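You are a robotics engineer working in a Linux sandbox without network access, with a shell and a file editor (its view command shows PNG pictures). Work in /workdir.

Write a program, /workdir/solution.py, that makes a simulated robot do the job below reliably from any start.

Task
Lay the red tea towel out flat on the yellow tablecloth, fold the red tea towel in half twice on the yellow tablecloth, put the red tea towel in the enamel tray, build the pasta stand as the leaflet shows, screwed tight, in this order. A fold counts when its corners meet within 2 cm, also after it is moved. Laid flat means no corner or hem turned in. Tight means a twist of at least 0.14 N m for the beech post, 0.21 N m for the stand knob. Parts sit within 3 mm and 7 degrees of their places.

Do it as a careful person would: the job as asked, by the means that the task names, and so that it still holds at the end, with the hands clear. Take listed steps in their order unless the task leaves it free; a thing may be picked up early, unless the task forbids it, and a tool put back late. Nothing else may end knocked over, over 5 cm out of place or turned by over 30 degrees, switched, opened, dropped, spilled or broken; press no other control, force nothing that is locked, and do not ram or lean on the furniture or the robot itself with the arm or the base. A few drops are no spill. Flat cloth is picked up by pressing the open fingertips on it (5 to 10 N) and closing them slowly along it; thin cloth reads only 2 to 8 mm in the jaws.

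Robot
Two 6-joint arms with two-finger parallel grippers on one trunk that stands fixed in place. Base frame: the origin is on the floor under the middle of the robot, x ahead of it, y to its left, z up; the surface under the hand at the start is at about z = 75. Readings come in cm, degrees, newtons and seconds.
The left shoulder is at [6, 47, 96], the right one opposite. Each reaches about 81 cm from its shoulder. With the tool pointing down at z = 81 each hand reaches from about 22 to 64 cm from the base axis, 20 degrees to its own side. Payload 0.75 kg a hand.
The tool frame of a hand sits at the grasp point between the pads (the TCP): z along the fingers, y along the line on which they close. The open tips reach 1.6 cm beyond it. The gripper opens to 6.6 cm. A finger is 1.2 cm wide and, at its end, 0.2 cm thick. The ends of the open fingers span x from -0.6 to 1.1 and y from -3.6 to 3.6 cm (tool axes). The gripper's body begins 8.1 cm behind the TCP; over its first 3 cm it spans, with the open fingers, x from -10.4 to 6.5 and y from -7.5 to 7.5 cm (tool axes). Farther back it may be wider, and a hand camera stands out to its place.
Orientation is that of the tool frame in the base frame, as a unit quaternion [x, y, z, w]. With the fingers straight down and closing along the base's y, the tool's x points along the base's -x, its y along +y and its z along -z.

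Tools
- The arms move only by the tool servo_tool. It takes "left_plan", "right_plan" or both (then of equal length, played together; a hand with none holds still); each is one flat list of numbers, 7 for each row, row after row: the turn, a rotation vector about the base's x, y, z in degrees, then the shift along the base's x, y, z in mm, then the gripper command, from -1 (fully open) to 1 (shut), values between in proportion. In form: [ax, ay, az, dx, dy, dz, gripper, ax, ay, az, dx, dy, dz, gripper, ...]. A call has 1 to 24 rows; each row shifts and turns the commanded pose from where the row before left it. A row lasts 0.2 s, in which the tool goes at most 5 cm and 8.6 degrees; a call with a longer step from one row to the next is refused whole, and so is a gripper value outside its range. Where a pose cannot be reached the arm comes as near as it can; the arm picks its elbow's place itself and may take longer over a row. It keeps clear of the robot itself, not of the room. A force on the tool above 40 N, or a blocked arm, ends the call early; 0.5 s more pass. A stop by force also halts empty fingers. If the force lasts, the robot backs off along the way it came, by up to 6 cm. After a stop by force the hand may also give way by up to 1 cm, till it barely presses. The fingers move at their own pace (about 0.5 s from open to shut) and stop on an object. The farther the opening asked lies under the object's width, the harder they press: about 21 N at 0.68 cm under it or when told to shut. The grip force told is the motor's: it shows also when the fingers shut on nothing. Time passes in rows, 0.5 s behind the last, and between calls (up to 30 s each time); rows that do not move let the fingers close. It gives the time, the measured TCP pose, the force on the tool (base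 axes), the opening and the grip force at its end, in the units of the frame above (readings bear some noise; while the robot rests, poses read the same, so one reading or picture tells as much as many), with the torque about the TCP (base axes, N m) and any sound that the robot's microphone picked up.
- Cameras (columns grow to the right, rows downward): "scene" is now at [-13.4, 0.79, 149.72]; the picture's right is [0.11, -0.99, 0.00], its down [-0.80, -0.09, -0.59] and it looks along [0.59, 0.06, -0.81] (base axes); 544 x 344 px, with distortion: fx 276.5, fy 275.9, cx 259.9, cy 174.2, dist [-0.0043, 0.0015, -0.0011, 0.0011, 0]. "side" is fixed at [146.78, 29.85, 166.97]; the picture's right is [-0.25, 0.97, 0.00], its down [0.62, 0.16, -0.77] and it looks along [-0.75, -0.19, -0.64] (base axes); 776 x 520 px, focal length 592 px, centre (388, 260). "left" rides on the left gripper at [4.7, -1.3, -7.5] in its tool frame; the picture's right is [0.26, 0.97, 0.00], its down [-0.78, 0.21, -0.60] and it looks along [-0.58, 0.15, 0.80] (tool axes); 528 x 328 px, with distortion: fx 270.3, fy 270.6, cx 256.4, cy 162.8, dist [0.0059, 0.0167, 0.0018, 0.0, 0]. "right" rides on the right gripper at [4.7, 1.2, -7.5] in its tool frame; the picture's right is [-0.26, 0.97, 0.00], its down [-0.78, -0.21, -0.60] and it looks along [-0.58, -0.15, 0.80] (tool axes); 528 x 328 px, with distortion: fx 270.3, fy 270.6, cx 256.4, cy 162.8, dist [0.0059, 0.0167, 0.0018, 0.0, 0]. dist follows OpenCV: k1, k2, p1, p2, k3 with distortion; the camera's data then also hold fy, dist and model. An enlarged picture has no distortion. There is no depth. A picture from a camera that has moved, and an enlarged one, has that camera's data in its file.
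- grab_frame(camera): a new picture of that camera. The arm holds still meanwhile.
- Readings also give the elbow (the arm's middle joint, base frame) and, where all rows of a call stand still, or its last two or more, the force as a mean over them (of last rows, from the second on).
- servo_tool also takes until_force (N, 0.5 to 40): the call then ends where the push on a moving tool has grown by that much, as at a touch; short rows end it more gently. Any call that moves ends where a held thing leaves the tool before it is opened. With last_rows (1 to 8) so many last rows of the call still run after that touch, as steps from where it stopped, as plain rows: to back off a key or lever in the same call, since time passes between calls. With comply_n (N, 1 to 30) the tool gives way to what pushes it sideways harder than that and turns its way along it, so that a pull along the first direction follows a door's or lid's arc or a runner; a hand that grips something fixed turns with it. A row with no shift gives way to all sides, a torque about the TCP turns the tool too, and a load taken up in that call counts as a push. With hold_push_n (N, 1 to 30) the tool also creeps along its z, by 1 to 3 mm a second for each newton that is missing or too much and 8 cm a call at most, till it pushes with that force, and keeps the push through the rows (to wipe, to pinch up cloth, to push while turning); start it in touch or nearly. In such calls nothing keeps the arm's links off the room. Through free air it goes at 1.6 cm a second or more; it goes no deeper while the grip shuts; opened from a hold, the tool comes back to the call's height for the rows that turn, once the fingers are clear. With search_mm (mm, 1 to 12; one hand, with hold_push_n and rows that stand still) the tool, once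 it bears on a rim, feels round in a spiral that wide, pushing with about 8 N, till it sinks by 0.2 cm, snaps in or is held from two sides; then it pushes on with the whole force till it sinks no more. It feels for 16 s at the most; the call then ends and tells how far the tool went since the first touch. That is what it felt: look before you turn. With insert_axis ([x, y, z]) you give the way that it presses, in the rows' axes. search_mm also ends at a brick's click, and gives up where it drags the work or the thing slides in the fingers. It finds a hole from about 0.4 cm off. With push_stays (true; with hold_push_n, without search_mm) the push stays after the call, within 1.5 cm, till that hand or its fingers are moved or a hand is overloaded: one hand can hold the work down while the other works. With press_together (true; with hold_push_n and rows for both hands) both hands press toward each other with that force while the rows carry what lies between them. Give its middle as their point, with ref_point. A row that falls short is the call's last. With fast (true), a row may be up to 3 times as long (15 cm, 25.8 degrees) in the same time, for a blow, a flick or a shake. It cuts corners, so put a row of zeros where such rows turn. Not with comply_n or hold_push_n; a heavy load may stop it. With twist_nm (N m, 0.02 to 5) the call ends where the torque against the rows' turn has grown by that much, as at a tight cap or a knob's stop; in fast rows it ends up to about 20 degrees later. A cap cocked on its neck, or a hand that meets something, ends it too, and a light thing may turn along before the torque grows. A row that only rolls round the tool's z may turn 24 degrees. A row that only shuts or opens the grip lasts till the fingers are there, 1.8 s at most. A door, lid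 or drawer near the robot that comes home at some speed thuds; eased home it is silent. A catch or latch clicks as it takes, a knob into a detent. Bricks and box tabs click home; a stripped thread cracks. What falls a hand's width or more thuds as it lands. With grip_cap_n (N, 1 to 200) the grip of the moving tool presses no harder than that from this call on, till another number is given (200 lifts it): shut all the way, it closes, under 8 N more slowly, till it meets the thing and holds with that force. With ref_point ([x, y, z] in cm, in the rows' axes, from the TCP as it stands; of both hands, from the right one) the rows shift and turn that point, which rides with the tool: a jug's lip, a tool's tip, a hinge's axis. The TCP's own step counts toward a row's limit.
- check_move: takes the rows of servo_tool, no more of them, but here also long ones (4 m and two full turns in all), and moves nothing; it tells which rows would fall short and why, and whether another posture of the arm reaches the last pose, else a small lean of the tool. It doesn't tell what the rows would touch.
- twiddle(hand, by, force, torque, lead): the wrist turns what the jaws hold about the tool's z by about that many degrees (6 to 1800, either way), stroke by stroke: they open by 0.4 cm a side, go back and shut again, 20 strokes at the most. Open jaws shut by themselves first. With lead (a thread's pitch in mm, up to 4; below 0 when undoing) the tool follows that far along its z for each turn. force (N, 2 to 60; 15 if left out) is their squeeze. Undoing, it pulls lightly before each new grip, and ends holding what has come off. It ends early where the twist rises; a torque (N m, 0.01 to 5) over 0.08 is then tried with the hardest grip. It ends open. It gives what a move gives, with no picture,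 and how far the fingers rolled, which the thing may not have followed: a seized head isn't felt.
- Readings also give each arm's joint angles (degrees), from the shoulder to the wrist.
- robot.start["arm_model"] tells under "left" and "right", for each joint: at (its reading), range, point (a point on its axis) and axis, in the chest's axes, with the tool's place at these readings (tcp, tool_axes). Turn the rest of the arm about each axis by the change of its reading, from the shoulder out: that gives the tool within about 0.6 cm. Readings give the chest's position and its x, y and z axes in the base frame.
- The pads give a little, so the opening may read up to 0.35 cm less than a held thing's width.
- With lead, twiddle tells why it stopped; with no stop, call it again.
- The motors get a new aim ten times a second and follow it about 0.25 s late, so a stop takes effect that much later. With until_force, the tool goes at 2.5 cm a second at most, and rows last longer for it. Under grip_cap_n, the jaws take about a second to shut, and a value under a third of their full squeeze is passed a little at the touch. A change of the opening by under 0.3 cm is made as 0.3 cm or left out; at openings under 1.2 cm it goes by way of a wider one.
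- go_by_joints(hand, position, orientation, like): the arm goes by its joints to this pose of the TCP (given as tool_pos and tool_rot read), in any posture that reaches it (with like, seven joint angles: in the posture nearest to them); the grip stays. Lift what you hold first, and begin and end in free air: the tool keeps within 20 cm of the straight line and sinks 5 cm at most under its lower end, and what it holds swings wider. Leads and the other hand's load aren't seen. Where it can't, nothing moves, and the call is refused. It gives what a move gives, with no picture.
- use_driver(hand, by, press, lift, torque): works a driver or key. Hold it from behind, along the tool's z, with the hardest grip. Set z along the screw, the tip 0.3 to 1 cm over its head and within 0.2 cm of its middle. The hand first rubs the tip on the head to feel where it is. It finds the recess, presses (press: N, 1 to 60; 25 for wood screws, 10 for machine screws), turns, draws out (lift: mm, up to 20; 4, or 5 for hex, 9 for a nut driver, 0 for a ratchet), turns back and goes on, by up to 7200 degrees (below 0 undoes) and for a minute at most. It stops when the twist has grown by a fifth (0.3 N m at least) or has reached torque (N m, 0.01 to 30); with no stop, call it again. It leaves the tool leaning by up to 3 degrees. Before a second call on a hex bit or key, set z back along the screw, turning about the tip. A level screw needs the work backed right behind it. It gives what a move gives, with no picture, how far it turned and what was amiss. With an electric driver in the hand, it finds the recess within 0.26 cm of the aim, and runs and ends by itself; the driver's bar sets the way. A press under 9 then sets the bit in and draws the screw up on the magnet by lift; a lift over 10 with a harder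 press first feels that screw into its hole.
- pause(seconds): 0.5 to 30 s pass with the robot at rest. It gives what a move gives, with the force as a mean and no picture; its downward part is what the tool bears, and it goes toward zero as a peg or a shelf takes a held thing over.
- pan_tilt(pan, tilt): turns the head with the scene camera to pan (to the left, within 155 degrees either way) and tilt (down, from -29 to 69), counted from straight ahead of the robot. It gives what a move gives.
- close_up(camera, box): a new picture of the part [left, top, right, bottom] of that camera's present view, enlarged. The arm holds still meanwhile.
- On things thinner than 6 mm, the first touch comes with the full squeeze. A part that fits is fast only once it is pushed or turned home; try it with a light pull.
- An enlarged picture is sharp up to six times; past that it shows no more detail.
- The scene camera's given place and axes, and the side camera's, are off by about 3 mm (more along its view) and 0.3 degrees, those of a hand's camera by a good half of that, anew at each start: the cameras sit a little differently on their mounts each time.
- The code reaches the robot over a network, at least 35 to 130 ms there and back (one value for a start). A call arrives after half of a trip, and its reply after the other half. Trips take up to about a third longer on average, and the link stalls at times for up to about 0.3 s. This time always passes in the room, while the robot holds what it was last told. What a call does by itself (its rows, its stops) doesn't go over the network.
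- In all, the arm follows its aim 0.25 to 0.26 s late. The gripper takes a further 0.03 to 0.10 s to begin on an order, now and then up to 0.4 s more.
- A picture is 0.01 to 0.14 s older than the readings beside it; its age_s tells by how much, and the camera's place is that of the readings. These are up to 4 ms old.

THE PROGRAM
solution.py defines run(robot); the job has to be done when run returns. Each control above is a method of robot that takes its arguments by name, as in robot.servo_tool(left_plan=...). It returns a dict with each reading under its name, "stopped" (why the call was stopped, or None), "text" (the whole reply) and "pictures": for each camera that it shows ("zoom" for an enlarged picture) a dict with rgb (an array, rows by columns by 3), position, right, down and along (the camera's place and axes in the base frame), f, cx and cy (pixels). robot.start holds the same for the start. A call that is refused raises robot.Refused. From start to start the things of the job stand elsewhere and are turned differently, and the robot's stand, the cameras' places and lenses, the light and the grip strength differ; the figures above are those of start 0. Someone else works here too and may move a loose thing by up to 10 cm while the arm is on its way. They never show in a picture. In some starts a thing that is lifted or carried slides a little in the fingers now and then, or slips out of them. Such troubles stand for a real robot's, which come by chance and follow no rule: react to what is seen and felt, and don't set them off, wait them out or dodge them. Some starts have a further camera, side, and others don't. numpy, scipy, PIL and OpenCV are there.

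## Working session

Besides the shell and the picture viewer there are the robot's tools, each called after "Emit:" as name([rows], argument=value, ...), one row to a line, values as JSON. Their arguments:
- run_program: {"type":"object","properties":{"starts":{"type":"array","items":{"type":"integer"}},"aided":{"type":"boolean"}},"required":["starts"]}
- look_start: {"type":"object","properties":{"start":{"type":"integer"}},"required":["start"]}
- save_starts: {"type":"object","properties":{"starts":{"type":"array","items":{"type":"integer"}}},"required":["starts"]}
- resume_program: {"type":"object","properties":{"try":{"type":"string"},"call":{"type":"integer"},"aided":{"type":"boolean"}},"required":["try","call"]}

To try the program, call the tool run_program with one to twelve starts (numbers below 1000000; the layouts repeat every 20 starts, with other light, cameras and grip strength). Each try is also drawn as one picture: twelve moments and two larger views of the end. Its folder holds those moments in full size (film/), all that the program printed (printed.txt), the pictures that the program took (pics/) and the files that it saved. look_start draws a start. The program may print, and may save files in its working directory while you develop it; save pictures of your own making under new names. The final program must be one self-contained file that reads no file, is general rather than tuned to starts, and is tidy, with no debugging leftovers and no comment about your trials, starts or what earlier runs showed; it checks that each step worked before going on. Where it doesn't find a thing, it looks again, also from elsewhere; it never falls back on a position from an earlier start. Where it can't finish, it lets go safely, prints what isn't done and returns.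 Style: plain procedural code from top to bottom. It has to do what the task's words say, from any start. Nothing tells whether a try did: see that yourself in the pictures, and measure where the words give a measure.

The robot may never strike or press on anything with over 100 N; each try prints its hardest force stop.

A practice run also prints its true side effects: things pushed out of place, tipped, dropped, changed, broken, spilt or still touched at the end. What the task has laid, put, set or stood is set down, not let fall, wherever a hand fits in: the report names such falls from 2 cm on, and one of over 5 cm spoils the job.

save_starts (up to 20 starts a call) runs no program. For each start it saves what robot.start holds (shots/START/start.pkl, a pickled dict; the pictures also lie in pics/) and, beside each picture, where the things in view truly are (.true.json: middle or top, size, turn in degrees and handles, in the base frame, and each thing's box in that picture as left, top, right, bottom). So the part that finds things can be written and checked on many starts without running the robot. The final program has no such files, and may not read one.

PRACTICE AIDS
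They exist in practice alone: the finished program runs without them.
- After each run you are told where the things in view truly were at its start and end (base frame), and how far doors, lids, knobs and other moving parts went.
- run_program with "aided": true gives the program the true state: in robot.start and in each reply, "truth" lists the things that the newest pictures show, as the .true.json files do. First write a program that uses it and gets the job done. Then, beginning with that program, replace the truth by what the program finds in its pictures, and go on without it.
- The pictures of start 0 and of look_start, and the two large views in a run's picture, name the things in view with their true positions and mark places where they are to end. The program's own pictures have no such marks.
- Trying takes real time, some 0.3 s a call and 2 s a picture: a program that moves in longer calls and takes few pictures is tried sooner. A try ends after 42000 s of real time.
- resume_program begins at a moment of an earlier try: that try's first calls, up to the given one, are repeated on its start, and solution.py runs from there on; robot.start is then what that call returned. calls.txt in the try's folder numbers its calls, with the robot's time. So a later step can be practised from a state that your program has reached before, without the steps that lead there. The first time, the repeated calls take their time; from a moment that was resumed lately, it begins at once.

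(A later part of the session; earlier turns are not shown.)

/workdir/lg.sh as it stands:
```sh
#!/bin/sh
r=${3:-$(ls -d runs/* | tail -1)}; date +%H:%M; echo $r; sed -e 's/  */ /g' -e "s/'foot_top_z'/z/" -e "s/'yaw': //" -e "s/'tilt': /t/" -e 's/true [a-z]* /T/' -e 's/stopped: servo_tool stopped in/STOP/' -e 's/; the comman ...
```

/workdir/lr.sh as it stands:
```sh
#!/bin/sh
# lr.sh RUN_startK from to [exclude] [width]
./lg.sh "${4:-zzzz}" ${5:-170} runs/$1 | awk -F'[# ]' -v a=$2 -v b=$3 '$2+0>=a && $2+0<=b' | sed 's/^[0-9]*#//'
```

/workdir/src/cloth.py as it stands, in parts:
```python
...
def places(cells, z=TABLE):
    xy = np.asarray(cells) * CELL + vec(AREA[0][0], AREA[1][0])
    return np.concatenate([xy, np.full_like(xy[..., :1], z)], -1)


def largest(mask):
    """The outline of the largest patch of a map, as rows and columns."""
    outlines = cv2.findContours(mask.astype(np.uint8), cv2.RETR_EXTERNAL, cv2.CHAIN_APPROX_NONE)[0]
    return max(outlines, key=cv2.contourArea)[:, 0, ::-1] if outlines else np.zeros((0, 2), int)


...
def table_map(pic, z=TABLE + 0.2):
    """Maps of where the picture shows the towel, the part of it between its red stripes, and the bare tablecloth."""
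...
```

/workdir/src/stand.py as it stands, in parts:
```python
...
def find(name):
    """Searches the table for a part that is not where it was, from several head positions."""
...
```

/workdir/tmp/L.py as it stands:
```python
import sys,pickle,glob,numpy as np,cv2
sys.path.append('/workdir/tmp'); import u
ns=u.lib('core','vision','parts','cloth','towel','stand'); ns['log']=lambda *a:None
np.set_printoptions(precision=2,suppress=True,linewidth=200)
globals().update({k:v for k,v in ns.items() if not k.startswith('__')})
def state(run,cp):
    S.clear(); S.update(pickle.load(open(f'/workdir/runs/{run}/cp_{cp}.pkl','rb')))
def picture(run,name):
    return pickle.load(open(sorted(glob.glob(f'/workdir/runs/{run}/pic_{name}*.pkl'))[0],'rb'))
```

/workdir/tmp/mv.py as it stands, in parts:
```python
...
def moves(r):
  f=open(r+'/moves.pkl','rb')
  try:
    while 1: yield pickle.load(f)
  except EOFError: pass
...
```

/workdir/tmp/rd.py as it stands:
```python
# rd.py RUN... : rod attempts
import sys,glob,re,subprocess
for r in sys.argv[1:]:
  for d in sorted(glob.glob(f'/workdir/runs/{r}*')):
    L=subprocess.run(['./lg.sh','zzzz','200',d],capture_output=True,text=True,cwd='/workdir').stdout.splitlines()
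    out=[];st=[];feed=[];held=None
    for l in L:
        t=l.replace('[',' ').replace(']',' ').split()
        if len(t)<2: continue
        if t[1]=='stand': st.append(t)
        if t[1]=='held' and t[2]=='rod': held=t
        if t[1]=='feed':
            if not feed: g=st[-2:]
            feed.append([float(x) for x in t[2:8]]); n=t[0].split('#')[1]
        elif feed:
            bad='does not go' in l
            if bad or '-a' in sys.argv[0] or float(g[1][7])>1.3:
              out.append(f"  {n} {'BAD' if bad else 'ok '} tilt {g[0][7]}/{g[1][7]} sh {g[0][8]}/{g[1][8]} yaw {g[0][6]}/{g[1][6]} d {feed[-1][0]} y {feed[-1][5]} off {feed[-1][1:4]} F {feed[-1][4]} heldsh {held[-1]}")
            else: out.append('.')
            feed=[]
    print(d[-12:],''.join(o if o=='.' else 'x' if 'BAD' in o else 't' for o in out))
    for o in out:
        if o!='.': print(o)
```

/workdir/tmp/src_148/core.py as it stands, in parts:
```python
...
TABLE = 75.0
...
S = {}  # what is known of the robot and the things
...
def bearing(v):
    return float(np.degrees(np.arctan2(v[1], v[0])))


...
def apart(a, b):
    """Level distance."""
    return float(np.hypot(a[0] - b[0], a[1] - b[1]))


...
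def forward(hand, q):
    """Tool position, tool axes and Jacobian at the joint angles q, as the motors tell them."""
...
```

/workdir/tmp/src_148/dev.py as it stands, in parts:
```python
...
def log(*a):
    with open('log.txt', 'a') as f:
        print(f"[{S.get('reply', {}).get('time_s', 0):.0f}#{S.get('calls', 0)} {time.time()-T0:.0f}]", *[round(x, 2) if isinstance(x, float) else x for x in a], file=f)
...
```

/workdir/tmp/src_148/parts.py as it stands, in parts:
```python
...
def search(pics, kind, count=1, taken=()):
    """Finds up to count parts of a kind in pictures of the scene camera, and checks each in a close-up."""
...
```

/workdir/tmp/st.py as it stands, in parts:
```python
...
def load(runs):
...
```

```bash
cd /workdir; sed -n '/^def candidates/,/^def shapes_of/p' src/parts.py; cat > tmp/r1.py <<'E'
from L import *
run='155_start207'; state(run,'failed')
print({k:(v[0],bearing(v[1][:,2])) for k,v in S['parts'].items()})
for a,b in (('1133','1134'),('1135','1136')):
    pics=[picture(run,a),picture(run,b)]
    print([p['f'] for p in pics])
E
cd tmp; python3 r1.py
```

```text
def candidates(pic, kind, count):
    """The poses of a part whose outlines fit the picture's edges best."""
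    z, cell = TABLE + USUAL[kind], dict(post=0.25, foot=0.25, rod=0.17).get(kind, 0.14)
    level = z + SPOTS[kind][0][2] * (kind not in LYING)
    rgb, points, shown = top_view(pic, level, cell, seen_area(pic, level))
    gx, gy = slopes(dict(rgb=rgb), 1.3)
    field = ((gy + 1j * gx) ** 2).sum(-1) * shown
    field /= abs(field) + 0.04
    middle = at_height(points[shown].mean(0), z)
    poses = dict(post=[lying(a) for a in range(0, 360, 3)], rod=[lying(a) for a in range(0, 180, 3)],
                 hub=[rot(a * UP) for a in (0, 15, 30)]).get(kind, [LEVEL])
    size = [cv2.getOptimalDFTSize(n + 180) for n in field.shape]
    spectrum, best, which = fft.fft2(field.astype(np.complex64), size), np.zeros(field.shape), np.zeros(field.shape, int)
    for k, R in enumerate(poses):
        pattern, total = np.zeros(size, np.complex64), None
        for shapes, weight in ((SHAPES[kind], 1), (BEYOND.get(kind, ()), -1)):
            _, pixels, normals = edges(dict(pic, covers=()), placed(shapes, middle, R), spacing=1.5)
            if len(pixels):
                at, total = on_level(pic, pixels, level), total or len(pixels)
                along = unit(on_level(pic, pixels + normals[:, ::-1] * (0.1, -0.1), level) - at)
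                cells = tuple(np.round((at - middle)[:, :2] / cell).astype(int).T)
                np.add.at(pattern, cells, -weight * (along[:, 0] + 1j * along[:, 1]) ** 2 / total)
        score = fft.ifft2(spectrum * fft.fft2(pattern).conj()).real[:field.shape[0], :field.shape[1]]
        which[score > best] = k
        best = np.maximum(best, score)
    found = []
    rows, columns = np.nonzero((best == cv2.dilate(best, np.ones((9, 9)))) & (best > 0.15))
    for k in np.argsort(-best[rows, columns])[:400]:
        p, R = at_height(points[rows[k], columns[k]], z), poses[which[rows[k], columns[k]]]
        if len(found) < count and not any(overlap(kind, (p, R), f) for f in found) and right_colour(pic, kind, p, R):
            found.append((p, R, best[rows[k], columns[k]]))
    return [f for f in found if inside(pic, project(pic, extent(kind, *f[:2]))).all()]


def overlap(kind, a, b):
    gap = a[0] - b[0]
    if kind in LYING:
        return abs(gap @ a[1][:, 2]) < 12 and norm(np.cross(gap, a[1][:, 2])) < 1.6 or norm(gap) < 2
    return norm(gap) < 2


def colour(pic, kind, p, R):
    """Of the points on a part: brightness, and green and blue as shares of red."""
    pixels = project(pic, p + np.array(SPOTS[kind]) @ R.T)
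    r, g, b = sample(pic["rgb"], pixels[:, None])[:, 0].T + 5.0
    return r, g / r, b / r


def right_colour(pic, kind, p, R):
    bright, green, blue = (np.median(c) for c in colour(pic, kind, p, R))
    if kind == "knob":
        return np.sort(colour(pic, kind, p, R)[1])[-3] < 0.7 and blue > 0.6 * green
    if kind in LYING:
        return bright > 110 and 0.66 < green < 1.02 and blue < 0.93 * green
    if kind == "foot":
        return bright > 120 and blue > 0.75
    hole = project(pic, p + np.array([0.15 * heading(90 * k) * k / 2 + SPOTS[kind][0][2] * UP for k in range(5)]) @ R.T)
    return green > 0.6 and sample(pic["rgb"], hole[:, None])[..., 0].min() < 0.62 * bright


def refine(pics, kind, p, R, reach=0.5, sink=0.0, covers=()):
    """The pose of a part that stands or lies level, from pictures, and the share of its outline found."""
    spin = dict(hub=10, post=4, rod=5).get(kind, 0)
    return fit(pics, SHAPES[kind], p, R, (1, 1, sink, 0, 0, spin), reach, covers)[:3]


def search(pics, kind, count=1, taken=()):
    """Finds up to count parts of a kind in pictures of the scene camera, and checks each in a close-up."""
    hopes = sorted((c for pic in pics for c in candidates(pic, kind, count + len(taken) + 4)), key=lambda c: -c[2])
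    found, tried, views = [], list(taken), []
    for p, R, _ in hopes:
        if len(found) == count or len(tried) > len(taken) + count + 3 or any(overlap(kind, (p, R), t) for t in tried):
            continue
        tried.append((p, R))
        points = extent(kind, p, R)
        view = next((v for v in views if inside(v, project(v, points), 8).all()), None) or look("scene", points, 3)
        views.append(view)
        p, R, share = refine([view], kind, p, R)
        if share > CLEAR[kind] and right_colour(view, kind, p, R):
            found.append((p, R))
    return found


def shapes_of(name):
{'foot': (array([41.71, 19.39, 75.  ]), 0.0), 'rod': (array([70.43, 38.73, 77.1 ]), 61.768274098495745)}
[667.3, 703.0]
[1618.3, 1777.0]
```

```bash
cd /workdir; python3 - <<'E'
import pickle,numpy as np
np.set_printoptions(precision=1,suppress=True,linewidth=200)
m=pickle.load(open('runs/155_start203/moves.pkl','rb'))
print(type(m),len(m)); 
e=m[0]; print(type(e), e.keys() if isinstance(e,dict) else [type(x) for x in e])
E
grep -n "moves" src/dev.py | head; ./lr.sh 155_start203 686 700 zzz 200; sed -n '/^def follow/,/^def lines/p;/^def settle/,/^def pushed/p' src/core.py
```

```text
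<class 'tuple'> 5
45:    with open('moves.pkl', 'ab') as f:
689 stand None [0.06 0.09 0.01] -109.98 0.23 0.91
689 see_rods [-1. -1. -0. -0. -0. -0. -0. 0.] [-0.25 -0.35 1.5 -0.6 -0.35 -0.6 1.2 1.3]
691 spot rod 6 [35.28 -1.7 77.1] [-0.46 0.54 0.] [0. -0. 0.39] 0.92
699 take rod 6 [0.18 -1.02 -5.59] [-1.15 -0.2 -0.57] [-1.45 -5.5 1.93] 0.0
def follow(ways, openings=None, rest=1, free=True, **options):
    """Takes the arms along ways, {hand: [joint angles, ...]}, in step, leading each joint by its friction.

    With free false, what an arm falls short of its way is remembered as the push that it keeps up.
    """
    S["grip"].update(openings or {})
    targets, runs, plans, size = {}, {}, {hand: [] for hand in ways}, 3 if options.get("fast") else 1
    for hand, way in ways.items():
        q, slack, run = S["q"][hand], S["slack"][hand], np.zeros(6)
        targets[hand] = [q + slack]
        for k, step in enumerate(way):
            slack = np.clip(np.clip(slack, -PLAY, PLAY) + PLAY * (step - q) / 0.03, -PLAY, PLAY)
            targets[hand] += [q + slack] * (k == 0) + [step + slack]
            q, run = step, run * (run * (step - q) >= 0) + step - q
        runs[hand] = run
    aims = {hand: [forward(hand, q) for q in qs] for hand, qs in targets.items()}
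    if all(abs(qs[1] - qs[0]).max() < 0.5 for qs in targets.values()):
        aims = {hand: poses[:1] + poses[2:] for hand, poses in aims.items()}
    for k in range(1, min(map(len, aims.values()))):
        whole = [row(poses[k - 1], poses[k], 0) for poses in aims.values()]
        n = int(max(max(norm(r[:3]) / 8.4, norm(r[3:6]) / 49) for r in whole) / size) + 1
        for hand, poses in aims.items():
            plans[hand] += row(poses[k - 1], poses[k], S["grip"][hand], 1 / n) * n
    plans = {hand + "_plan": rows + still([S["grip"][hand]] * rest) for hand, rows in plans.items()}
    for first in range(0, min(map(len, plans.values())), 24 * 7):
        reply = call("servo_tool", **{name: rows[first:first + 24 * 7] for name, rows in plans.items()}, **options)
        if reply["stopped"]:
            break
    for hand, run in runs.items():
        slack = targets[hand][-1] - S["q"][hand]
        followed = (abs(run) > 0.7) | ((S["q"][hand] - ways[hand][-1] + run) * np.sign(run) > 0.1) & (abs(run) > 0.03)
        if not reply["stopped"]:
            S["slack"][hand] = np.where(followed, PLAY * np.sign(run), np.clip(slack, -PLAY, PLAY)) if free else slack
        if S["q"][hand][2] < 17:  # a straight elbow might go on to bend the wrong way
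            log('STRAIGHT', hand, S["q"][hand], ways[hand][-1])
            go_to(hand, ways[hand][-1] + max(32 - ways[hand][-1][2], 0) * vec(0, -0.5, 1, 0, -0.5, 0))
    return reply


def lines(paths, step=3.0):
def settle(hand, p, R, within=0.06, point=ORIGIN, tries=6, along=ORIGIN):
    """Brings the tool, and most exactly its point (tool axes), to the pose against the joints' friction; errors along matter less."""
    scale = LEVEL - 0.75 * np.outer(along, along)
    for _ in range(tries):
        here, axes, J = actual(hand, S["q"][hand])
        off, turned = p + R @ point - here - axes @ point, rotvec(R @ axes.T)
        if norm(scale @ off) < within and norm(turned) < 0.6 + 3 * within:
            return True
        if norm(off) > 0.8 or norm(turned) > 2:
            move(hand, p, R, step=0.8)
            continue
        J = np.vstack([scale @ (J[:3] + np.radians(np.cross(J[3:].T, axes @ point)).T), 0.06 * J[3:]])
        wanted, best = np.r_[scale @ off, 0.06 * turned], None
        for choice in range(1, 64):
            used = np.array([choice >> j & 1 for j in range(6)], bool)
            step = np.zeros(6)
            step[used] = np.linalg.lstsq(J[:, used], wanted, rcond=None)[0]
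            doubt = 0.04 + np.maximum(0.14 - abs(step), 0) + 0.08 * abs(np.sign(step) * PLAY - S["slack"][hand])
            cost = norm(J @ step - wanted) ** 2 + norm(doubt * used * np.linalg.norm(J, axis=0)) ** 2
            if best is None or cost < best[0]:
                best = cost, step
        follow({hand: [S["q"][hand] + best[1]]})
    return False


def reach(goals, within=0.4, step=3.0, **options):
    """Moves straight to the poses, {hand: (p, R)}, and moves on if the soft joints leave a tool short of its pose."""
    for _ in range(3):
        reply = follow(lines({hand: [goal] for hand, goal in goals.items()}, step), **options)
        goals = {hand: goal for hand, goal in goals.items() if norm(pose(hand)[0] - goal[0]) > within}
        if reply["stopped"] or not goals:
            break
    return reply


def pushed(hand, way):Traceback (most recent call last):
  File "<stdin>", line 5, in <module>
TypeError: 'int' object is not iterable
```

```bash
cd /workdir; sed -n 44,47p src/dev.py; cat > tmp/mv.py <<'E'
# mv.py RUN from to hand : calls with joints
import pickle,sys,numpy as np
np.set_printoptions(precision=1,suppress=True,linewidth=200)
f=open(f'/workdir/runs/{sys.argv[1]}/moves.pkl','rb');h=sys.argv[4]
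while 1:
    try: m=pickle.load(f)
    except EOFError: break
    if int(sys.argv[2])<=m[0]<=int(sys.argv[3]):
        r=[x for x in m if isinstance(x,dict) and 'text' in x][0]; a=m[2]
        t=r['text']; k=[l for l in t.splitlines() if not l.startswith(('left_','right_','time','chest','head'))]
        print(m[0],m[1],np.array(a.get(h+'_plan',[0]*7)).reshape(-1,7).sum(0)[:6],np.array(r[h+'_tool_pos']),np.array(r[h+'_joint angles']),' '.join(k)[:230])
E
python3 tmp/mv.py 155_start203 690 694 right
```

```text
    r = _follow(ways, *a, **k)
    with open('moves.pkl', 'ab') as f:
        pickle.dump((S['calls'], before, {h: np.array(w) for h, w in ways.items()}, {h: (S['q'][h], S['slack'][h], S['force'][h], r[h + '_moment']) for h in ways}, k), f)
    return rTraceback (most recent call last):
  File "/workdir/tmp/mv.py", line 9, in <module>
    r=[x for x in m if isinstance(x,dict) and 'text' in x][0]; a=m[2]
      ~~~~~~~~~~~~~~~~~~~~~~~~~~~~~~~~~~~~~~~~~~~~~~~~~~~~^^^
IndexError: list index out of range
```

```bash
cd /workdir; cat > tmp/mv.py <<'E'
# mv.py RUN from to hand : wanted and reached joints
from L import *
state(sys.argv[1],'cal')
f=open(f'/workdir/runs/{sys.argv[1]}/moves.pkl','rb');h=sys.argv[4]
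while 1:
    try: m=pickle.load(f)
    except EOFError: break
    if int(sys.argv[2])<=m[0]<=int(sys.argv[3]) and h in m[2]:
        p,R=forward(h,m[3][h][0])[:2]
        print(m[0],'want',m[2][h][-1].round(1),'got',m[3][h][0].round(1),'tcp',p.round(1),'wrist',(p-20*R[:,2]).round(1),'F',m[3][h][2].round(0))
E
cd tmp; python3 mv.py 155_start203 689 694 right; python3 mv.py 155_start203 689 690 left;  python3 mv.py 155_start200 743 747 right;  python3 mv.py 155_start203 788 791 right
```

```text
690 want [ 81.8  35.5  94.8 -55.7  54.2 114. ] got [ 81.8  36.5  94.9 -55.9  55.1 113.9] tcp [26.3 -1.8 82.3] wrist [12.4 -2.3 96.8] F [0. 2. 3.]
692 want [ 79.1  40.3  92.6 -58.3  50.9 114.9] got [ 81.4  36.9  95.  -56.4  54.  114.5] tcp [26.5 -1.7 81.9] wrist [12.8 -2.4 96.4] F [-1. -5.  2.]
693 want [ 79.1  40.3  92.6 -58.3  50.9 114.9] got [ 81.4  36.9  95.  -56.4  54.  114.5] tcp [26.5 -1.7 81.9] wrist [12.8 -2.4 96.4] F [-1. -6.  2.]
694 want [ 79.1  40.3  92.6 -58.3  50.9 114.9] got [ 81.4  36.9  95.  -56.4  54.  114.5] tcp [26.5 -1.7 81.9] wrist [12.8 -2.4 96.4] F [-1. -4.  3.]
743 want [ 79.2  35.4  94.8 -53.3  56.5 112.8] got [ 79.3  36.6  94.9 -53.8  56.8 112.9] tcp [27.9 -3.6 82. ] wrist [14.4 -2.7 96.7] F [-0.  1.  1.]
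745 want [ 76.1  39.8  93.2 -56.3  52.8 114. ] got [ 76.2  39.7  93.8 -56.   52.9 114.1] tcp [30.3 -3.4 79.9] wrist [16.9 -2.8 94.7] F [-2. -6.  2.]
746 want [ 76.2  39.7  93.8 -57.1  52.3 114.8] got [ 76.1  39.9  93.4 -57.3  52.2 114.9] tcp [30.6 -2.9 80. ] wrist [16.9 -2.7 94.6] F [-1. -4.  2.]
747 want [ 73.7  43.4  91.4 -58.4  50.3 114.7] got [ 73.6  43.4  91.3 -58.2  50.3 114.5] tcp [32.5 -3.1 77.9] wrist [19.  -2.6 92.6] F [-2. -7.  3.]
788 want [ 75.6  12.1 139.3 -74.9  41.1 136.2] got [ 75.5  12.3 139.5 -74.9  41.1 135.9] tcp [ 25.9 -20.7  82.7] wrist [ 12.6 -21.5  97.6] F [-0. -1.  2.]
790 want [ 70.4  19.5 136.8 -84.7  37.6 142.5] got [ 73.9  14.7 138.4 -77.4  40.1 137.6] tcp [ 26.8 -20.4  81.9] wrist [ 13.5 -21.1  96.8] F [-2. -4.  2.]
791 want [ 70.4  19.5 136.8 -84.7  37.6 142.5] got [ 73.9  14.7 138.4 -77.4  40.1 137.6] tcp [ 26.8 -20.4  81.9] wrist [ 13.5 -21.1  96.8] F [-2. -4.  3.]
```

```bash
cd /workdir
for s in 204 201 205 211 202; do echo == $s; ./lg.sh zzzz 150 runs/155_start$s | sed -n '/checkpoint even2/,/CLAMPED/p' | grep "overhang\|STOP" | cut -c1-120 | head -9; done; ./lg.sh zzzz 200 runs/155_start204 | sed -n '/checkpoint even2/,/CLAMPED/p' | sed -n 2,16p
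```

```text
== 204
646#348 overhang 77.9 tip [28.17 33.1 75.] yaw 85.18 [-0.62 47.74 0.]
671#360 overhang 77.9 tip [28.66 83.92 75.] yaw 58.23 [1.46 -2.24 0.]
684#369 overhang 77.9 tip [31.1 83.64 75.] yaw 53.43 [-0.5 -1.94 0.]
696#378 overhang 77.9 tip [31.07 83.58 75.] yaw 53.44 [-0.46 -1.88 0.]
708#387 overhang 77.9 tip [31.01 83.46 75.] yaw 53.17 [-0.38 -1.76 0.]
723#398 overhang 77.9 tip [30.72 83.68 75.] yaw 53.69 [-0.14 -1.98 0.]
737#409 overhang 77.9 tip [31.26 83.52 75.] yaw 52.71 [-0.58 -1.82 0.]
750#418 overhang 77.9 tip [31.06 83.45 75.] yaw 53.15 [-0.43 -1.75 0.]
764#428 overhang 77.9 tip [31.76 83.62 75.] yaw 51.7 [-0.98 -1.92 0.]
== 201
515#301 overhang 76.9 tip [27.75 34.53 75.] yaw 83.84 [0.32 45.38 0.]
538#312 overhang 76.9 tip [23.8 82.73 75.] yaw 71.76 [5.39 -2.32 0.]
550#321 overhang 76.9 tip [42.81 86.43 75.] yaw 26.15 [-9.14 -6.38 0.]
566#331 overhang 76.9 tip [17.69 73.39 75.] yaw 75.25 [11.16 6.89 0.]
573#336 STOP row 8 (left hand): the force on the tool passed its limit at 48 N (the readings are from after the stop)
575#337 STOP row 5 (left hand): the force on the tool passed its limit at 48 N (the readings are from after the stop)
576#338 STOP row 5 (left hand): the force on the tool passed its limit at 48 N (the readings are from after the stop)
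580#341 overhang 76.9 tip [20.06 73.31 75.] yaw 71.19 [9.18 7.12 0.]
587#346 STOP row 5 (left hand): the force on the tool passed its limit at 46 N (the readings are from after the stop)
== 205
549#311 overhang 76.3 tip [26.72 32.86 75.] yaw 85.62 [0.2 46.35 0.]
573#322 overhang 76.3 tip [27.25 76.66 75.] yaw 59.41 [2.15 3.41 0.]
585#331 overhang 76.3 tip [30.13 83.51 75.] yaw 60.33 [-0.82 -3.45 0.]
598#340 overhang 76.3 tip [26.84 83.48 75.] yaw 64.86 [2.02 -3.49 0.]
611#350 overhang 76.3 tip [22.71 80.1 75.] yaw 84.44 [4.31 -0.83 0.]
628#362 overhang 76.3 tip [22.91 80.12 75.] yaw 84.47 [4.1 -0.85 0.]
641#372 overhang 76.3 tip [27.24 79.7 75.] yaw 74.16 [0.71 0.03 0.]
665#385 overhang 76.3 tip [22.67 80.1 75.] yaw 84.5 [4.34 -0.83 0.]
678#394 overhang 76.3 tip [23.1 80.14 75.] yaw 83.55 [3.99 -0.82 0.]
== 211
527#291 overhang 76.9 tip [27.46 33.28 75.] yaw 85.71 [0.25 46.53 0.]
552#302 overhang 76.9 tip [30.91 80.94 75.] yaw 49.89 [0.25 -0.26 0.]
== 202
592#342 overhang 76.3 tip [27.42 32.52 75.] yaw 87.16 [0.37 46.61 0.]
617#353 overhang 76.3 tip [30.12 80.5 75.] yaw 52.09 [1.03 -0.4 0.]
641#344 rim 0.18
641#344 tray (array([53.4, 62. , 75.]), np.float64(87.0))
646#348 seen 29.1 33.0 75.8 | 29.0 32.8 75.9 | 27.8 31.9 76.6 | 28.6 33.1 77.1 | open 0.26 top 77.1 seen (26.5 14.4) (40.4 13.9) (42.0 32.8) (28.1 32.6)
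646#348 packet [14.52 19.59]
646#348 ERR now W1.8 01:0.2(0.1,0.2,-0.1) 03:1.4(0.5,-0.2,-1.3) 02:1.8(1.3,1.0,-0.8)
646#348 overhang 77.9 tip [28.17 33.1 75.] yaw 85.18 [-0.62 47.74 0.]
649#350 vacated 0.0
652#352 bear left [31.3 28.2 75.3] t-0.08 o0.0 F[-4.2 3.4 7.1] right [27.2 -11.2 93.4] t-1.43 o0.0 F[3.3 4.9 -0.8]
658#354 stroked left [31.5 51. 75.6] t-1.20 o0.0 F[-3.4 -3.4 6.] right [27.2 -11.2 93.4] t-1.43 o0.0 F[4.1 4.7 -0.7]
666#356 stroked left [31.3 76. 76.] t0.25 o0.0 F[-2.8 -6.6 7.7] right [27.2 -11.2 93.4] t-1.43 o0.0 F[3.5 5.5 -0.5]
667#357 stroked left [30.9 76.8 76.] t0.76 o0.0 F[2.8 2.1 0.7] right [27.2 -11.2 93.4] t-1.43 o0.0 F[3. 4.9 -0.6]
671#360 seen 31.9 79.5 71.5 | 31.4 80.8 72.4 | 29.9 81.0 72.8 | 31.0 81.7 73.1 | open 0.27 top 77.1 seen (19.7 67.4) (31.4 59.7) (43.5 77.4) (27.7 82.1)
671#360 overhang 77.9 tip [28.66 83.92 75.] yaw 58.23 [1.46 -2.24 0.]
674#362 vacated 0.0
677#364 bear left [29.2 76.1 76.] t0.06 o0.0 F[-2.3 -2.8 7.7] right [27.2 -11.2 93.4] t-1.42 o0.0 F[3.4 5.2 -1.2]
```

```bash
cd /workdir; cat > tmp/sd.py <<'E'
from L import *
import subprocess,re
def lg(d): return subprocess.run(['./lg.sh','zzzz','260',d],capture_output=True,text=True,cwd='/workdir').stdout.splitlines()
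def nums(l): return [float(x) for x in re.findall(r'-?\d+\.?\d*',l.split(' ',1)[1])]
for r in sys.argv[1:]:
  for d in sorted(glob.glob(f'/workdir/runs/{r}*')):
    Ls=lg(d); run=d.split('/')[-1]
    i=[k for k,l in enumerate(Ls) if ' overhang ' in l]
    if len(i)<2: continue
    seg=Ls[i[0]:i[1]+1]; side=nums(Ls[i[0]])[0]
    fin=[nums(l)[:3] for l in seg if 'stroked' in l]; f0=[nums(l)[:3] for l in seg if ' bear ' in l][0]
    c0=np.array(nums([l for l in Ls[:i[0]] if ' seen ' in l][-1])[:12]).reshape(4,3)
    c=np.array(nums([l for l in seg if ' seen ' in l][-1])[:12]).reshape(4,3)
    state(run,'even2'); pic=picture(run,'%04d'%int(Ls[i[1]].split()[0].split('#')[1]))
    o=places(largest(table_map(pic,TABLE)['towel']))
    (cx,cy),(a,b),ang=cv2.minAreaRect(o[:,:2].astype(np.float32)); ang=(ang+90*(a<b))%180
    far=o[np.argmax(o[:,1])]
    W=[re.search(r'W([\d.]+)',l).group(1) for l in ([l for l in Ls[:i[0]] if 'ERR now' in l][-1:]+[l for l in Ls[i[1]:] if 'ERR CLAMPED' in l][:1]+[l for l in Ls[i[1]:] if 'ERR IN' in l][:1])]
    print(run[-3:],'side',side,'d0 %.1f'%apart(c0.mean(0),np.array(f0)),'fin',np.array(fin[-1][:2])-(0,side),len(fin),'tip',(c.mean(0)[:2]-(fin[-1][0],side)).round(1),'z',c[0,2],c[3,2],'| far',(far[:2]-(fin[-1][0],side)).round(1),'rect %.1f %.1f %.0f'%(max(a,b),min(a,b),ang),'old',nums(Ls[i[1]])[4],'n',len(i),*W)
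E
cd tmp; python3 sd.py 152 153 155
```

```text
140 side 76.5 d0 5.4 fin [31.  -1.3] 2 tip [1.1 3.6] z 72.9 75.4 | far [1.6 3.9] rect 20.9 15.3 46 old 51.62 n 2 2.2 1.8 2.5
141 side 77.3 d0 5.9 fin [31.  -1.4] 2 tip [0.5 3. ] z 71.0 73.8 | far [1.  4.5] rect 21.9 15.2 49 old 49.2 n 2 1.2 1.4 3.1
142 side 77.1 d0 4.8 fin [31.1 -0.6] 3 tip [-0.7  3.2] z 72.0 73.5 | far [-0.5  3.9] rect 21.1 14.8 62 old 63.22 n 2 1.0 1.5 1.3
144 side 76.9 d0 5.1 fin [32.2 -1.3] 2 tip [0.1 2.9] z 73.2 77.1 | far [2.2 2.9] rect 19.6 15.2 51 old 50.64 n 2 3.1 3.1 3.6
146 side 72.3 d0 4.6 fin [30.5 -1.2] 2 tip [-0.4  3. ] z 73.1 74.4 | far [-0.5  4.3] rect 19.9 16.8 69 old 69.81 n 2 3.4 3.4 11.6
147 side 77.9 d0 4.5 fin [31.  -0.6] 3 tip [-0.6  2.4] z 71.5 73.6 | far [-0.4  3.7] rect 21.8 15.3 55 old 52.75 n 2 1.1 1.8 1.2
170 side 71.7 d0 5.4 fin [30.7 -1.4] 2 tip [-0.3  3.6] z 72.8 74.2 | far [-0.1  3.9] rect 20.1 15.1 63 old 63.24 n 2 1.3 1.3 1.5
171 side 76.5 d0 5.2 fin [31.8 -1.3] 2 tip [1.2 3.2] z 73.8 75.2 | far [12.8 11.3] rect 40.1 19.4 43 old 64.54 n 10 1.9
180 side 76.9 d0 5.0 fin [31.2 -0.1] 3 tip [-1.4  3.3] z 70.8 74.1 | far [-1.2  4.5] rect 20.8 14.7 63 old 62.95 n 2 2.9 3.3 2.1
181 side 76.7 d0 5.3 fin [31.5 -1. ] 2 tip [-0.8  3.1] z 71.7 76.9 | far [-0.1  4.5] rect 20.9 14.7 58 old 58.01 n 5 1.9 1.5 1.8
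182 side 76.3 d0 5.8 fin [30.2 -0.9] 2 tip [0.  3.7] z 71.1 73.5 | far [-0.2  3.3] rect 20.9 14.8 62 old 61.71 n 2 1.7 3.3 1.8
183 side 77.3 d0 5.7 fin [31.  -0.1] 3 tip [-0.3  2.8] z 69.8 72.0 | far [0.  3.1] rect 20.4 14.8 53 old 49.93 n 2 1.5 6.0 5.2Traceback (most recent call last):
  File "/workdir/tmp/sd.py", line 14, in <module>
    state(run,'even2'); pic=picture(run,'%04d'%int(Ls[i[1]].split()[0].split('#')[1]))
    ~~~~~^^^^^^^^^^^^^
  File "/workdir/tmp/L.py", line 7, in state
    S.clear(); S.update(pickle.load(open(f'/workdir/runs/{run}/cp_{cp}.pkl','rb')))
                                    ~~~~^^^^^^^^^^^^^^^^^^^^^^^^^^^^^^^^^^^^^^^^^
FileNotFoundError: [Errno 2] No such file or directory: '/workdir/runs/153_start184/cp_even2.pkl'
```

```bash
cd /workdir/tmp; sed -i "s/state(run,'even2')/state(run,'flat')/" sd.py; python3 sd.py 153_start18[4-9] 153_start19 155
```

```text
Traceback (most recent call last):
  File "/workdir/tmp/sd.py", line 14, in <module>
    state(run,'flat'); pic=picture(run,'%04d'%int(Ls[i[1]].split()[0].split('#')[1]))
    ~~~~~^^^^^^^^^^^^
  File "/workdir/tmp/L.py", line 7, in state
    S.clear(); S.update(pickle.load(open(f'/workdir/runs/{run}/cp_{cp}.pkl','rb')))
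                                    ~~~~^^^^^^^^^^^^^^^^^^^^^^^^^^^^^^^^^^^^^^^^^
FileNotFoundError: [Errno 2] No such file or directory: '/workdir/runs/153_start184/cp_flat.pkl'
```

```bash
cd /workdir/tmp; ls ../runs/153_start184 | grep cp_ | tr '\n' ' '; sed -i "s/state(run,'flat')/state(run,sorted(glob.glob(d+'\/cp_f*'))[-1].split('cp_')[-1][:-4])/" sd.py; python3 sd.py 153_start18[4-9] 153_start19 155
```

```text
cp_cal.pkl cp_drawn1b.pkl cp_drawn2b.pkl cp_even1b.pkl cp_even2b.pkl cp_flatb.pkl cp_fold1b.pkl cp_fold2b.pkl cp_footb.pkl cp_hubb.pkl cp_inb.pkl cp_knobb.pkl cp_postb.pkl cp_releasedb.pkl cp_rod0b.pkl cp_rod1b.pkl cp_rod2b.pkl cp_rod3b.pkl cp_rod4b.pkl cp_rod5b.pkl cp_rod6b.pkl cp_rod7b.pkl cp_screwedb.pkl cp_tightb.pkl cp_towelb.pkl cp_turnedb.pkl cp_washerb.pkl 184 side 76.5 d0 4.9 fin [30.7 -0.3] 3 tip [2.4 3.2] z 75.0 72.6 | far [2.3 3.3] rect 21.6 15.4 48 old 51.35 n 2 6.0 6.1 5.5
185 side 76.3 d0 6.4 fin [31.6 -1. ] 2 tip [0.6 4.2] z 71.6 75.4 | far [1.8 4.9] rect 19.8 14.5 43 old 41.78 n 2 2.3 2.9 1.8
186 side 71.3 d0 4.9 fin [30.8 -1.1] 2 tip [-0.9  3.3] z 73.4 76.7 | far [-0.6  4.7] rect 20.7 14.2 62 old 56.02 n 2 3.9 4.5 8.9
188 side 76.5 d0 4.2 fin [30.6 -0.4] 3 tip [-0.8  3. ] z 71.7 75.1 | far [-0.8  3.3] rect 20.1 14.9 64 old 64.23 n 2 2.2 2.5 2.5
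189 side 77.3 d0 4.3 fin [30.8 -0.1] 3 tip [0.4 3. ] z 70.9 73.3 | far [0.2 4.1] rect 21.2 14.8 50 old 51.16 n 6 1.6 2.2 2.3
192 side 76.9 d0 4.7 fin [31.1 -1.1] 2 tip [3.2 1.4] z 71.1 75.7 | far [3.1 2.5] rect 21.1 14.2 60 old 61.27 n 2 9.0 7.9 1.7
193 side 76.5 d0 5.2 fin [31.  -0.2] 3 tip [-1.4  3.9] z 70.8 74.0 | far [-1.2  4.1] rect 21.5 14.7 63 old 64.45 n 2 1.6 2.6 1.4
197 side 71.3 d0 4.6 fin [30.6 -1.1] 2 tip [-2.4  2.9] z 74.0 76.2 | far [-1.2  3.3] rect 19.9 15.3 67 old 65.84 n 2 1.9 1.6 1.9
201 side 76.9 d0 4.5 fin [31.5 -1.8] 2 tip [-0.2  2. ] z 73.4 76.7 | far [16.1 10.9] rect 33.6 23.5 75 old 71.76 n 12 2.2 2.9 2.4
202 side 76.3 d0 5.7 fin [31.4 -1.9] 2 tip [-0.4  3.3] z 72.7 74.8 | far [0.6 3.1] rect 19.6 14.8 52 old 52.09 n 2 1.1 1.1 1.3
203 side 77.3 d0 5.3 fin [30.9 -1.8] 2 tip [1.  2.8] z 73.8 76.1 | far [2.5 4.5] rect 20.8 14.8 45 old 46.12 n 2 1.8 2.1 2.1
204 side 77.9 d0 5.2 fin [30.9 -1.1] 3 tip [0.1 2.8] z 71.5 73.1 | far [-0.7  4.3] rect 21.4 15.1 57 old 58.23 n 15 1.8
205 side 76.3 d0 5.4 fin [30.6 -1.9] 2 tip [1.7 3.3] z 73.9 76.0 | far [13.6 11.5] rect 32.7 26.4 81 old 59.41 n 12 2.1
206 side 71.9 d0 4.7 fin [31.3 -2. ] 2 tip [0.6 2.1] z 73.5 75.6 | far [1.3 3.9] rect 20.6 16.5 59 old 61.32 n 3 2.9 3.4 2.4
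207 side 77.1 d0 5.8 fin [31.3 -1.8] 2 tip [1.3 2.3] z 74.3 73.1 | far [2.3 2.7] rect 22.9 15.6 58 old 62.05 n 2 4.8 4.7 9.4
211 side 76.9 d0 5.1 fin [31.4 -1.9] 2 tip [1.  2.7] z 74.4 75.9 | far [1.4 4.3] rect 20.5 15.1 49 old 49.89 n 2 1.8 3.8 4.1
```

```bash
cd /workdir; cat tmp/ov.py | head -40; python3 tmp/ov.py 152 153 155 2>&1 | cut -c1-215
```

```text
import sys,glob,re,os
for run in sys.argv[1:]:
  for d in sorted(glob.glob(f'runs/{run}_*')):
    if not os.path.exists(d+'/log.txt'): continue
    L=[]; 
    for l in open(d+'/log.txt'):
        if 'PASS' in l: break
        L.append(l)
    t=''.join(L)
    def last(seg,which=-1):
        m=re.findall(r'OVERLAP 2 short\s*(\S+) over\s*(\S+) in \[([^]]*)\] side \[([^]]*)\] z \[([^]]*)\] (W\S+)',seg)
        if not m: return '-'
        m=m[which]; f=lambda s:[float(x) for x in s.split()]
        a,b,z=f(m[2]),f(m[3]),f(m[4])
        return ' '.join('(%4.1f %4.1f %3.1f)'%(a[k]-a[0],b[k]-b[0],z[k]-z[0]) for k in (1,2,3))+' '+m[5]
    a=t.split('checkpoint in')
    if last(a[0])=='-': continue
    print(d.split('start')[1],last(a[0],0),'|',last(a[0]),'|',last(a[1]) if len(a)>1 else '')
140 ( 0.3  0.1 0.2) (-0.5  1.3 0.6) ( 1.2 -0.2 1.9) W2.6 | ( 0.3  0.1 0.2) (-0.8  1.4 0.3) ( 0.2  0.2 1.9) W2.2 | ( 0.3  0.4 0.3) (-0.1  2.7 0.3) ( 0.7  1.0 1.0) W2.7
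141 ( 0.1  0.5 0.2) (-0.1  0.9 0.7) ( 1.3 -0.8 1.0) W2.3 | ( 0.1  0.4 0.2) (-0.3  1.0 0.5) ( 0.1 -0.2 0.5) W1.2 | ( 0.0  0.7 0.4) ( 0.1  0.9 0.7) ( 0.8 -0.5 1.0) W1.6
142 ( 0.2  0.5 -0.1) ( 0.0  0.3 0.1) ( 1.5 -0.9 -0.2) W1.9 | ( 0.1  0.5 0.0) (-0.1  0.4 0.2) ( 0.5 -0.4 0.1) W1.0 | ( 0.1  0.7 -0.2) ( 0.0  1.3 -0.1) ( 0.7  0.5 -0.1) W1.3
144 ( 0.2  0.3 0.1) (-0.7  0.3 0.4) ( 2.5 -0.4 2.1) W3.7 | ( 0.1  0.4 0.2) (-0.8  0.3 0.4) ( 1.8 -0.2 2.1) W3.1 | ( 0.1  0.7 0.1) (-0.6  1.0 0.1) ( 2.6  0.9 1.9) W3.7
145 ( 0.0 -2.4 -0.1) (-0.2 -2.4 -0.1) ( 0.6  0.3 1.4) W3.3 | ( 0.0 -2.4 0.0) (-0.4 -2.2 -0.1) ( 0.6  0.4 1.3) W3.2 | 
146 ( 0.6 -0.3 -0.2) (-1.3  1.0 0.4) ( 1.2 -0.8 0.3) W3.1 | ( 0.4 -0.7 -0.3) (-2.1  1.0 -1.2) (-0.4 -0.7 1.2) W3.4 | -
147 ( 0.1  0.4 -0.1) (-0.2  1.0 0.1) ( 1.2 -0.5 -0.3) W2.1 | ( 0.1  0.4 0.0) (-0.2  1.1 0.1) ( 0.3  0.2 0.3) W1.1 | ( 0.1  0.6 -0.1) ( 0.2  1.2 0.0) ( 1.1 -0.1 0.1) W1.6
170 (-0.1 -0.8 0.2) (-0.5 -0.2 0.3) ( 1.6 -1.4 0.3) W2.4 | (-0.1 -0.5 0.2) (-0.6  0.2 0.2) ( 0.2 -0.7 0.7) W1.3 | ( 0.0  0.2 0.2) (-0.3  1.5 0.2) ( 0.5  0.5 0.5) W1.5
171 ( 0.3 -0.4 0.1) (-0.6  1.2 1.5) ( 0.7  0.0 0.5) W2.3 | ( 0.4 -0.4 0.1) (-1.1  0.8 0.4) (-0.4  0.5 0.5) W1.9 | 
180 (-0.2 -0.3 0.2) (-0.6  0.8 0.3) ( 1.4 -0.3 2.2) W2.9 | (-0.2 -0.3 0.2) (-0.6  0.8 0.3) ( 1.3 -0.2 2.2) W2.9 | (-0.2  0.1 0.6) (-0.1  1.4 0.9) ( 1.1  0.6 1.6) W2.1
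181 ( 0.1  0.4 0.2) (-0.3  1.2 0.2) ( 1.2  0.0 1.6) W2.4 | ( 0.0  0.5 0.2) (-0.4  1.3 0.2) ( 0.5  0.5 1.7) W1.9 | ( 0.4  0.3 0.2) ( 0.0  1.6 0.3) ( 0.3  0.2 0.7) W1.6
182 ( 0.2 -0.1 0.1) (-0.6  1.1 0.6) ( 0.4 -0.3 0.6) W1.7 | ( 0.2 -0.1 0.1) (-0.6  1.1 0.6) ( 0.4 -0.3 0.6) W1.7 | (-0.1  0.1 0.3) (-0.3  1.3 0.5) ( 0.8  0.1 0.5) W1.6
183 ( 0.2  0.4 0.2) (-0.1  0.9 0.7) ( 1.5 -0.8 1.0) W2.4 | ( 0.2  0.4 0.2) (-0.2  1.0 0.5) ( 0.4 -0.2 1.1) W1.5 | (-0.6 -3.0 3.7) (-0.5 -2.6 3.9) (-0.2 -4.1 3.8) W5.6
185 ( 0.3 -0.5 0.1) (-0.3  0.2 0.1) ( 1.3 -1.1 1.9) W2.8 | ( 0.3 -0.3 0.1) (-0.2 -0.2 0.0) ( 0.8 -1.1 1.8) W2.3 | ( 0.3 -0.4 -0.1) ( 0.2  0.0 0.5) ( 0.5 -2.0 -0.5) W2.2
186 ( 0.3 -1.7 0.2) (-0.4 -1.0 3.8) ( 0.7  0.7 1.9) W3.9 | ( 0.4 -1.7 0.2) (-0.5 -0.9 3.8) ( 0.7  0.7 1.7) W3.9 | -
188 ( 0.3  0.2 0.2) (-0.5  2.0 1.0) ( 0.4  0.7 0.3) W2.3 | ( 0.3  0.3 0.2) (-0.6  2.0 0.5) (-0.2  1.0 0.4) W2.2 | ( 0.1  0.6 0.1) (-0.5  2.4 0.3) ( 0.5  1.2 0.4) W2.5
189 ( 0.2  0.7 0.2) (-0.5  1.1 0.2) ( 1.5 -0.8 1.5) W3.1 | ( 0.1  0.7 0.2) (-0.7  1.1 0.2) (-0.1 -0.2 0.9) W1.6 | ( 0.3  0.7 0.2) ( 0.0  0.9 0.2) ( 1.4 -0.8 0.8) W2.3
192 ( 0.1  0.7 0.2) ( 8.4  0.5 1.7) ( 8.7 -0.1 1.7) W8.8 | ( 0.1  0.6 0.3) ( 8.2  0.5 1.7) ( 8.8 -0.1 1.7) W9.0 | -
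193 ( 0.2  0.5 0.0) (-0.3  1.4 -0.1) ( 1.2 -0.4 -0.1) W2.3 | ( 0.2  0.5 0.0) (-0.3  1.5 0.1) ( 0.3  0.2 0.9) W1.6 | ( 0.0  0.3 0.0) (-0.1  1.9 -0.2) ( 0.5  0.5 0.2) W1.9
197 ( 0.1 -1.2 0.3) (-0.1 -0.6 0.7) ( 2.0 -1.8 1.7) W3.1 | (-0.1 -1.0 0.3) (-0.2 -0.4 0.6) ( 0.8 -1.0 1.4) W1.9 | ( 0.3 -0.4 0.5) ( 0.3  0.3 0.6) ( 1.5 -0.3 0.9) W1.8
200 ( 1.2 -0.2 0.0) (-0.6  0.9 0.8) ( 1.7 -1.1 0.1) W3.1 | ( 0.8 -0.7 0.1) (-2.0  0.0 0.1) ( 0.4 -6.2 0.1) W6.7 | 
201 ( 0.1  0.3 0.2) (-1.7  0.8 0.0) (-0.3 -0.4 1.4) W2.3 | ( 0.0  0.3 0.2) (-1.7  0.8 0.1) (-0.5 -0.2 1.7) W2.2 | ( 0.5  0.4 0.2) (-0.3  0.6 0.2) ( 1.0 -1.4 0.5) W2.5
202 ( 0.2  0.3 0.2) (-0.5  0.6 0.7) ( 0.7 -0.4 0.9) W1.6 | ( 0.2  0.2 0.2) (-0.4  0.1 0.3) ( 0.3 -0.5 0.7) W1.1 | ( 0.2  0.4 0.2) (-0.2  0.9 0.2) ( 1.0  0.2 0.5) W1.4
203 ( 0.2  0.6 0.2) (-0.3  0.5 0.4) ( 0.7 -1.0 1.5) W2.1 | ( 0.1  0.5 0.2) (-0.4  0.4 0.3) ( 0.1 -0.7 1.5) W1.8 | ( 0.2  0.7 0.0) ( 0.1  0.4 0.3) ( 0.2 -1.3 -0.3) W2.0
204 (-0.1  0.2 0.0) (-1.2  1.1 0.7) (-0.3 -0.1 1.5) W1.8 | (-0.1  0.2 0.1) (-1.2  1.1 0.8) (-0.6 -0.1 1.3) W1.8 | 
205 ( 0.2  0.3 0.1) (-1.0  1.9 0.0) (-0.1  0.4 1.2) W2.1 | ( 0.2  0.3 0.1) (-1.0  1.9 0.0) (-0.1  0.4 1.2) W2.1 | 
206 ( 1.1 -0.2 0.3) (-0.1  1.3 2.0) ( 2.0 -1.0 1.1) W3.2 | ( 0.7 -0.6 0.2) (-1.1  1.3 1.4) (-0.5 -0.8 0.8) W2.9 | ( 0.5 -0.6 0.2) ( 0.3  0.4 1.8) (-0.1 -1.5 0.3) W2.5
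207 ( 2.6 -4.2 0.0) (-1.1 -4.1 0.3) ( 2.7 -4.0 0.2) W5.0 | ( 2.1 -4.4 0.0) (-1.4 -4.4 0.0) ( 0.4 -3.7 0.2) W4.8 | (-6.0 -1.5 0.0) (-9.3 -1.7 0.0) (-7.5 -0.8 0.2) W9.4
210 ( 0.1  0.4 0.2) (-3.0  0.6 0.4) ( 1.0 -1.3 0.2) W4.4 | ( 0.2  0.4 0.2) (-3.1  0.3 0.2) ( 0.4 -1.1 0.2) W3.8 | 
211 (-0.1  0.0 0.2) (-1.7  0.6 0.3) (-1.1 -0.5 0.5) W1.8 | (-0.1  0.0 0.2) (-1.7  0.6 0.3) (-1.1 -0.5 0.5) W1.8 | ( 0.2  0.5 0.2) (-1.0  0.7 0.1) ( 0.2 -0.7 1.3) W2.1
```

```bash
cd /workdir; cat > tmp/sw.py <<'E'
# sw.py FOLD RUNS: swings
import sys,glob,re,os
import numpy as np
fold=sys.argv[1]
def nums(l): return [float(x) for x in re.findall(r'-?\d+\.?\d*(?:e-?\d+)?',l)]
for run in sys.argv[2:]:
  for d in sorted(glob.glob(f'runs/{run}*')):
    if not os.path.exists(d+'/log.txt'): continue
    t=open(d+'/log.txt').read()
    for seg in t.split('checkpoint drawn'+fold)[1:]:
        a=seg.split('checkpoint released')[0]
        sw=[nums(l.split('SWING')[1]) for l in a.splitlines() if 'SWING' in l]
        s=' '.join('r%.1f,%.1f e%.1f,%.1f'%(w[0],w[1],w[4],w[5]) for w in sw)
        b=seg.split('checkpoint even'+fold)[0]
        m=re.findall(r'OVERLAP %s short\s*(\S+) over\s*(\S+) in \[([^]]*)\] side \[([^]]*)\] z \[([^]]*)\] (W\S+)'%fold,b)
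        e=re.findall(r'ERR now \S+ 01:\S+?\(([^,]*),.*? (?:32|23):\S+?\(([^,]*),',b)
        def f(m):
            i=nums(m[2]); return '(%.1f %.1f)'%(i[1]-i[0],i[2]-i[3]) if fold=='1' else '(%.1f %.1f %.1f)'%(i[1]-i[0],i[2]-i[0],i[3]-i[0])
        print(d[-3:],f(m[0]) if m else '',f(m[-1]) if m else '',s)
E
python3 tmp/sw.py 1 152 153 155 | cut -c1-170
```

```text
Traceback (most recent call last):
  File "/workdir/tmp/sw.py", line 19, in <module>
    print(d[-3:],f(m[0]) if m else '',f(m[-1]) if m else '',s)
                 ~^^^^^^
  File "/workdir/tmp/sw.py", line 18, in f
    i=nums(m[2]); return '(%.1f %.1f)'%(i[1]-i[0],i[2]-i[3]) if fold=='1' else '(%.1f %.1f %.1f)'%(i[1]-i[0],i[2]-i[0],i[3]-i[0])
                                                  ~^^^
IndexError: list index out of range
```

```bash
cd /workdir; grep "OVERLAP 1\|ERR now" runs/155_start202/log.txt | head -7 | cut -c1-150; cat tmp/ov1.py | tail -12
```

```text
[334#189 629]    ERR now W1.7 01:1.7(1.4,-0.3,-1.0) 32:1.1(-0.3,-0.1,-1.1)
[359#202 688] OVERLAP 1 short  0.0 over  0.1 in [ 0.7 -0. ] side [-0.   0.4] z [0.1 0.4] W0.9
[374#210 701] OVERLAP 1 short  0.0 over  0.1 in [ 0.7 -0. ] side [-0.   0.4] z [0.1 0.4] W0.9
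[381#214 708] OVERLAP 1 short  0.0 over -0.5 in [-0.7 -0.1] side [-0.4 -0.6] z [0.1 0.6] W0.8
[394#222 727] OVERLAP 1 short -0.0 over -0.4 in [-0.7 -0.1] side [-0.6 -0.7] z [0.1 0.6] W0.8
[397#224 730]    ERR now W0.9 01:0.9(0.0,-0.8,-0.3) 32:0.8(-0.4,0.4,-0.5)
[468#268 994]    ERR now W0.7 01:0.7(-0.2,0.2,-0.6) 32:0.7(0.0,0.7,0.0)
    t=''.join(L)
    f=lambda s:[float(x) for x in s.split()]
    def get(seg,n,which=-1):
        m=re.findall(r'OVERLAP %d short\s*(\S+) over\s*(\S+) in \[([^]]*)\] side \[([^]]*)\] z \[([^]]*)\] (W\S+)'%n,seg)
        if not m: return None
        m=m[which]; return f(m[2]),f(m[3]),f(m[4])
    segs=t.split('] EVEN')
    if len(segs)<3: continue
    A,B=get(segs[0],1),get(segs[1],1); C=get(t,2,0); a=t.split('checkpoint in'); D=get(a[1],2) if len(a)>1 else None
    p=lambda X,i,j:'(%4.1f %4.1f %4.1f)'%tuple(x[j]-x[i] for x in X) if X else '-'
    e=re.findall(r'ERR now W\S+ (01\S+) (32\S+)',t.split('checkpoint fold2')[0])
    print(d.split('start')[1],'A',p(A,0,1),'B',p(B,0,1),e[-1] if e else '','| f2 01',p(C,0,1),'32',p(C,3,2),'| in 32',p(D,3,2))
```

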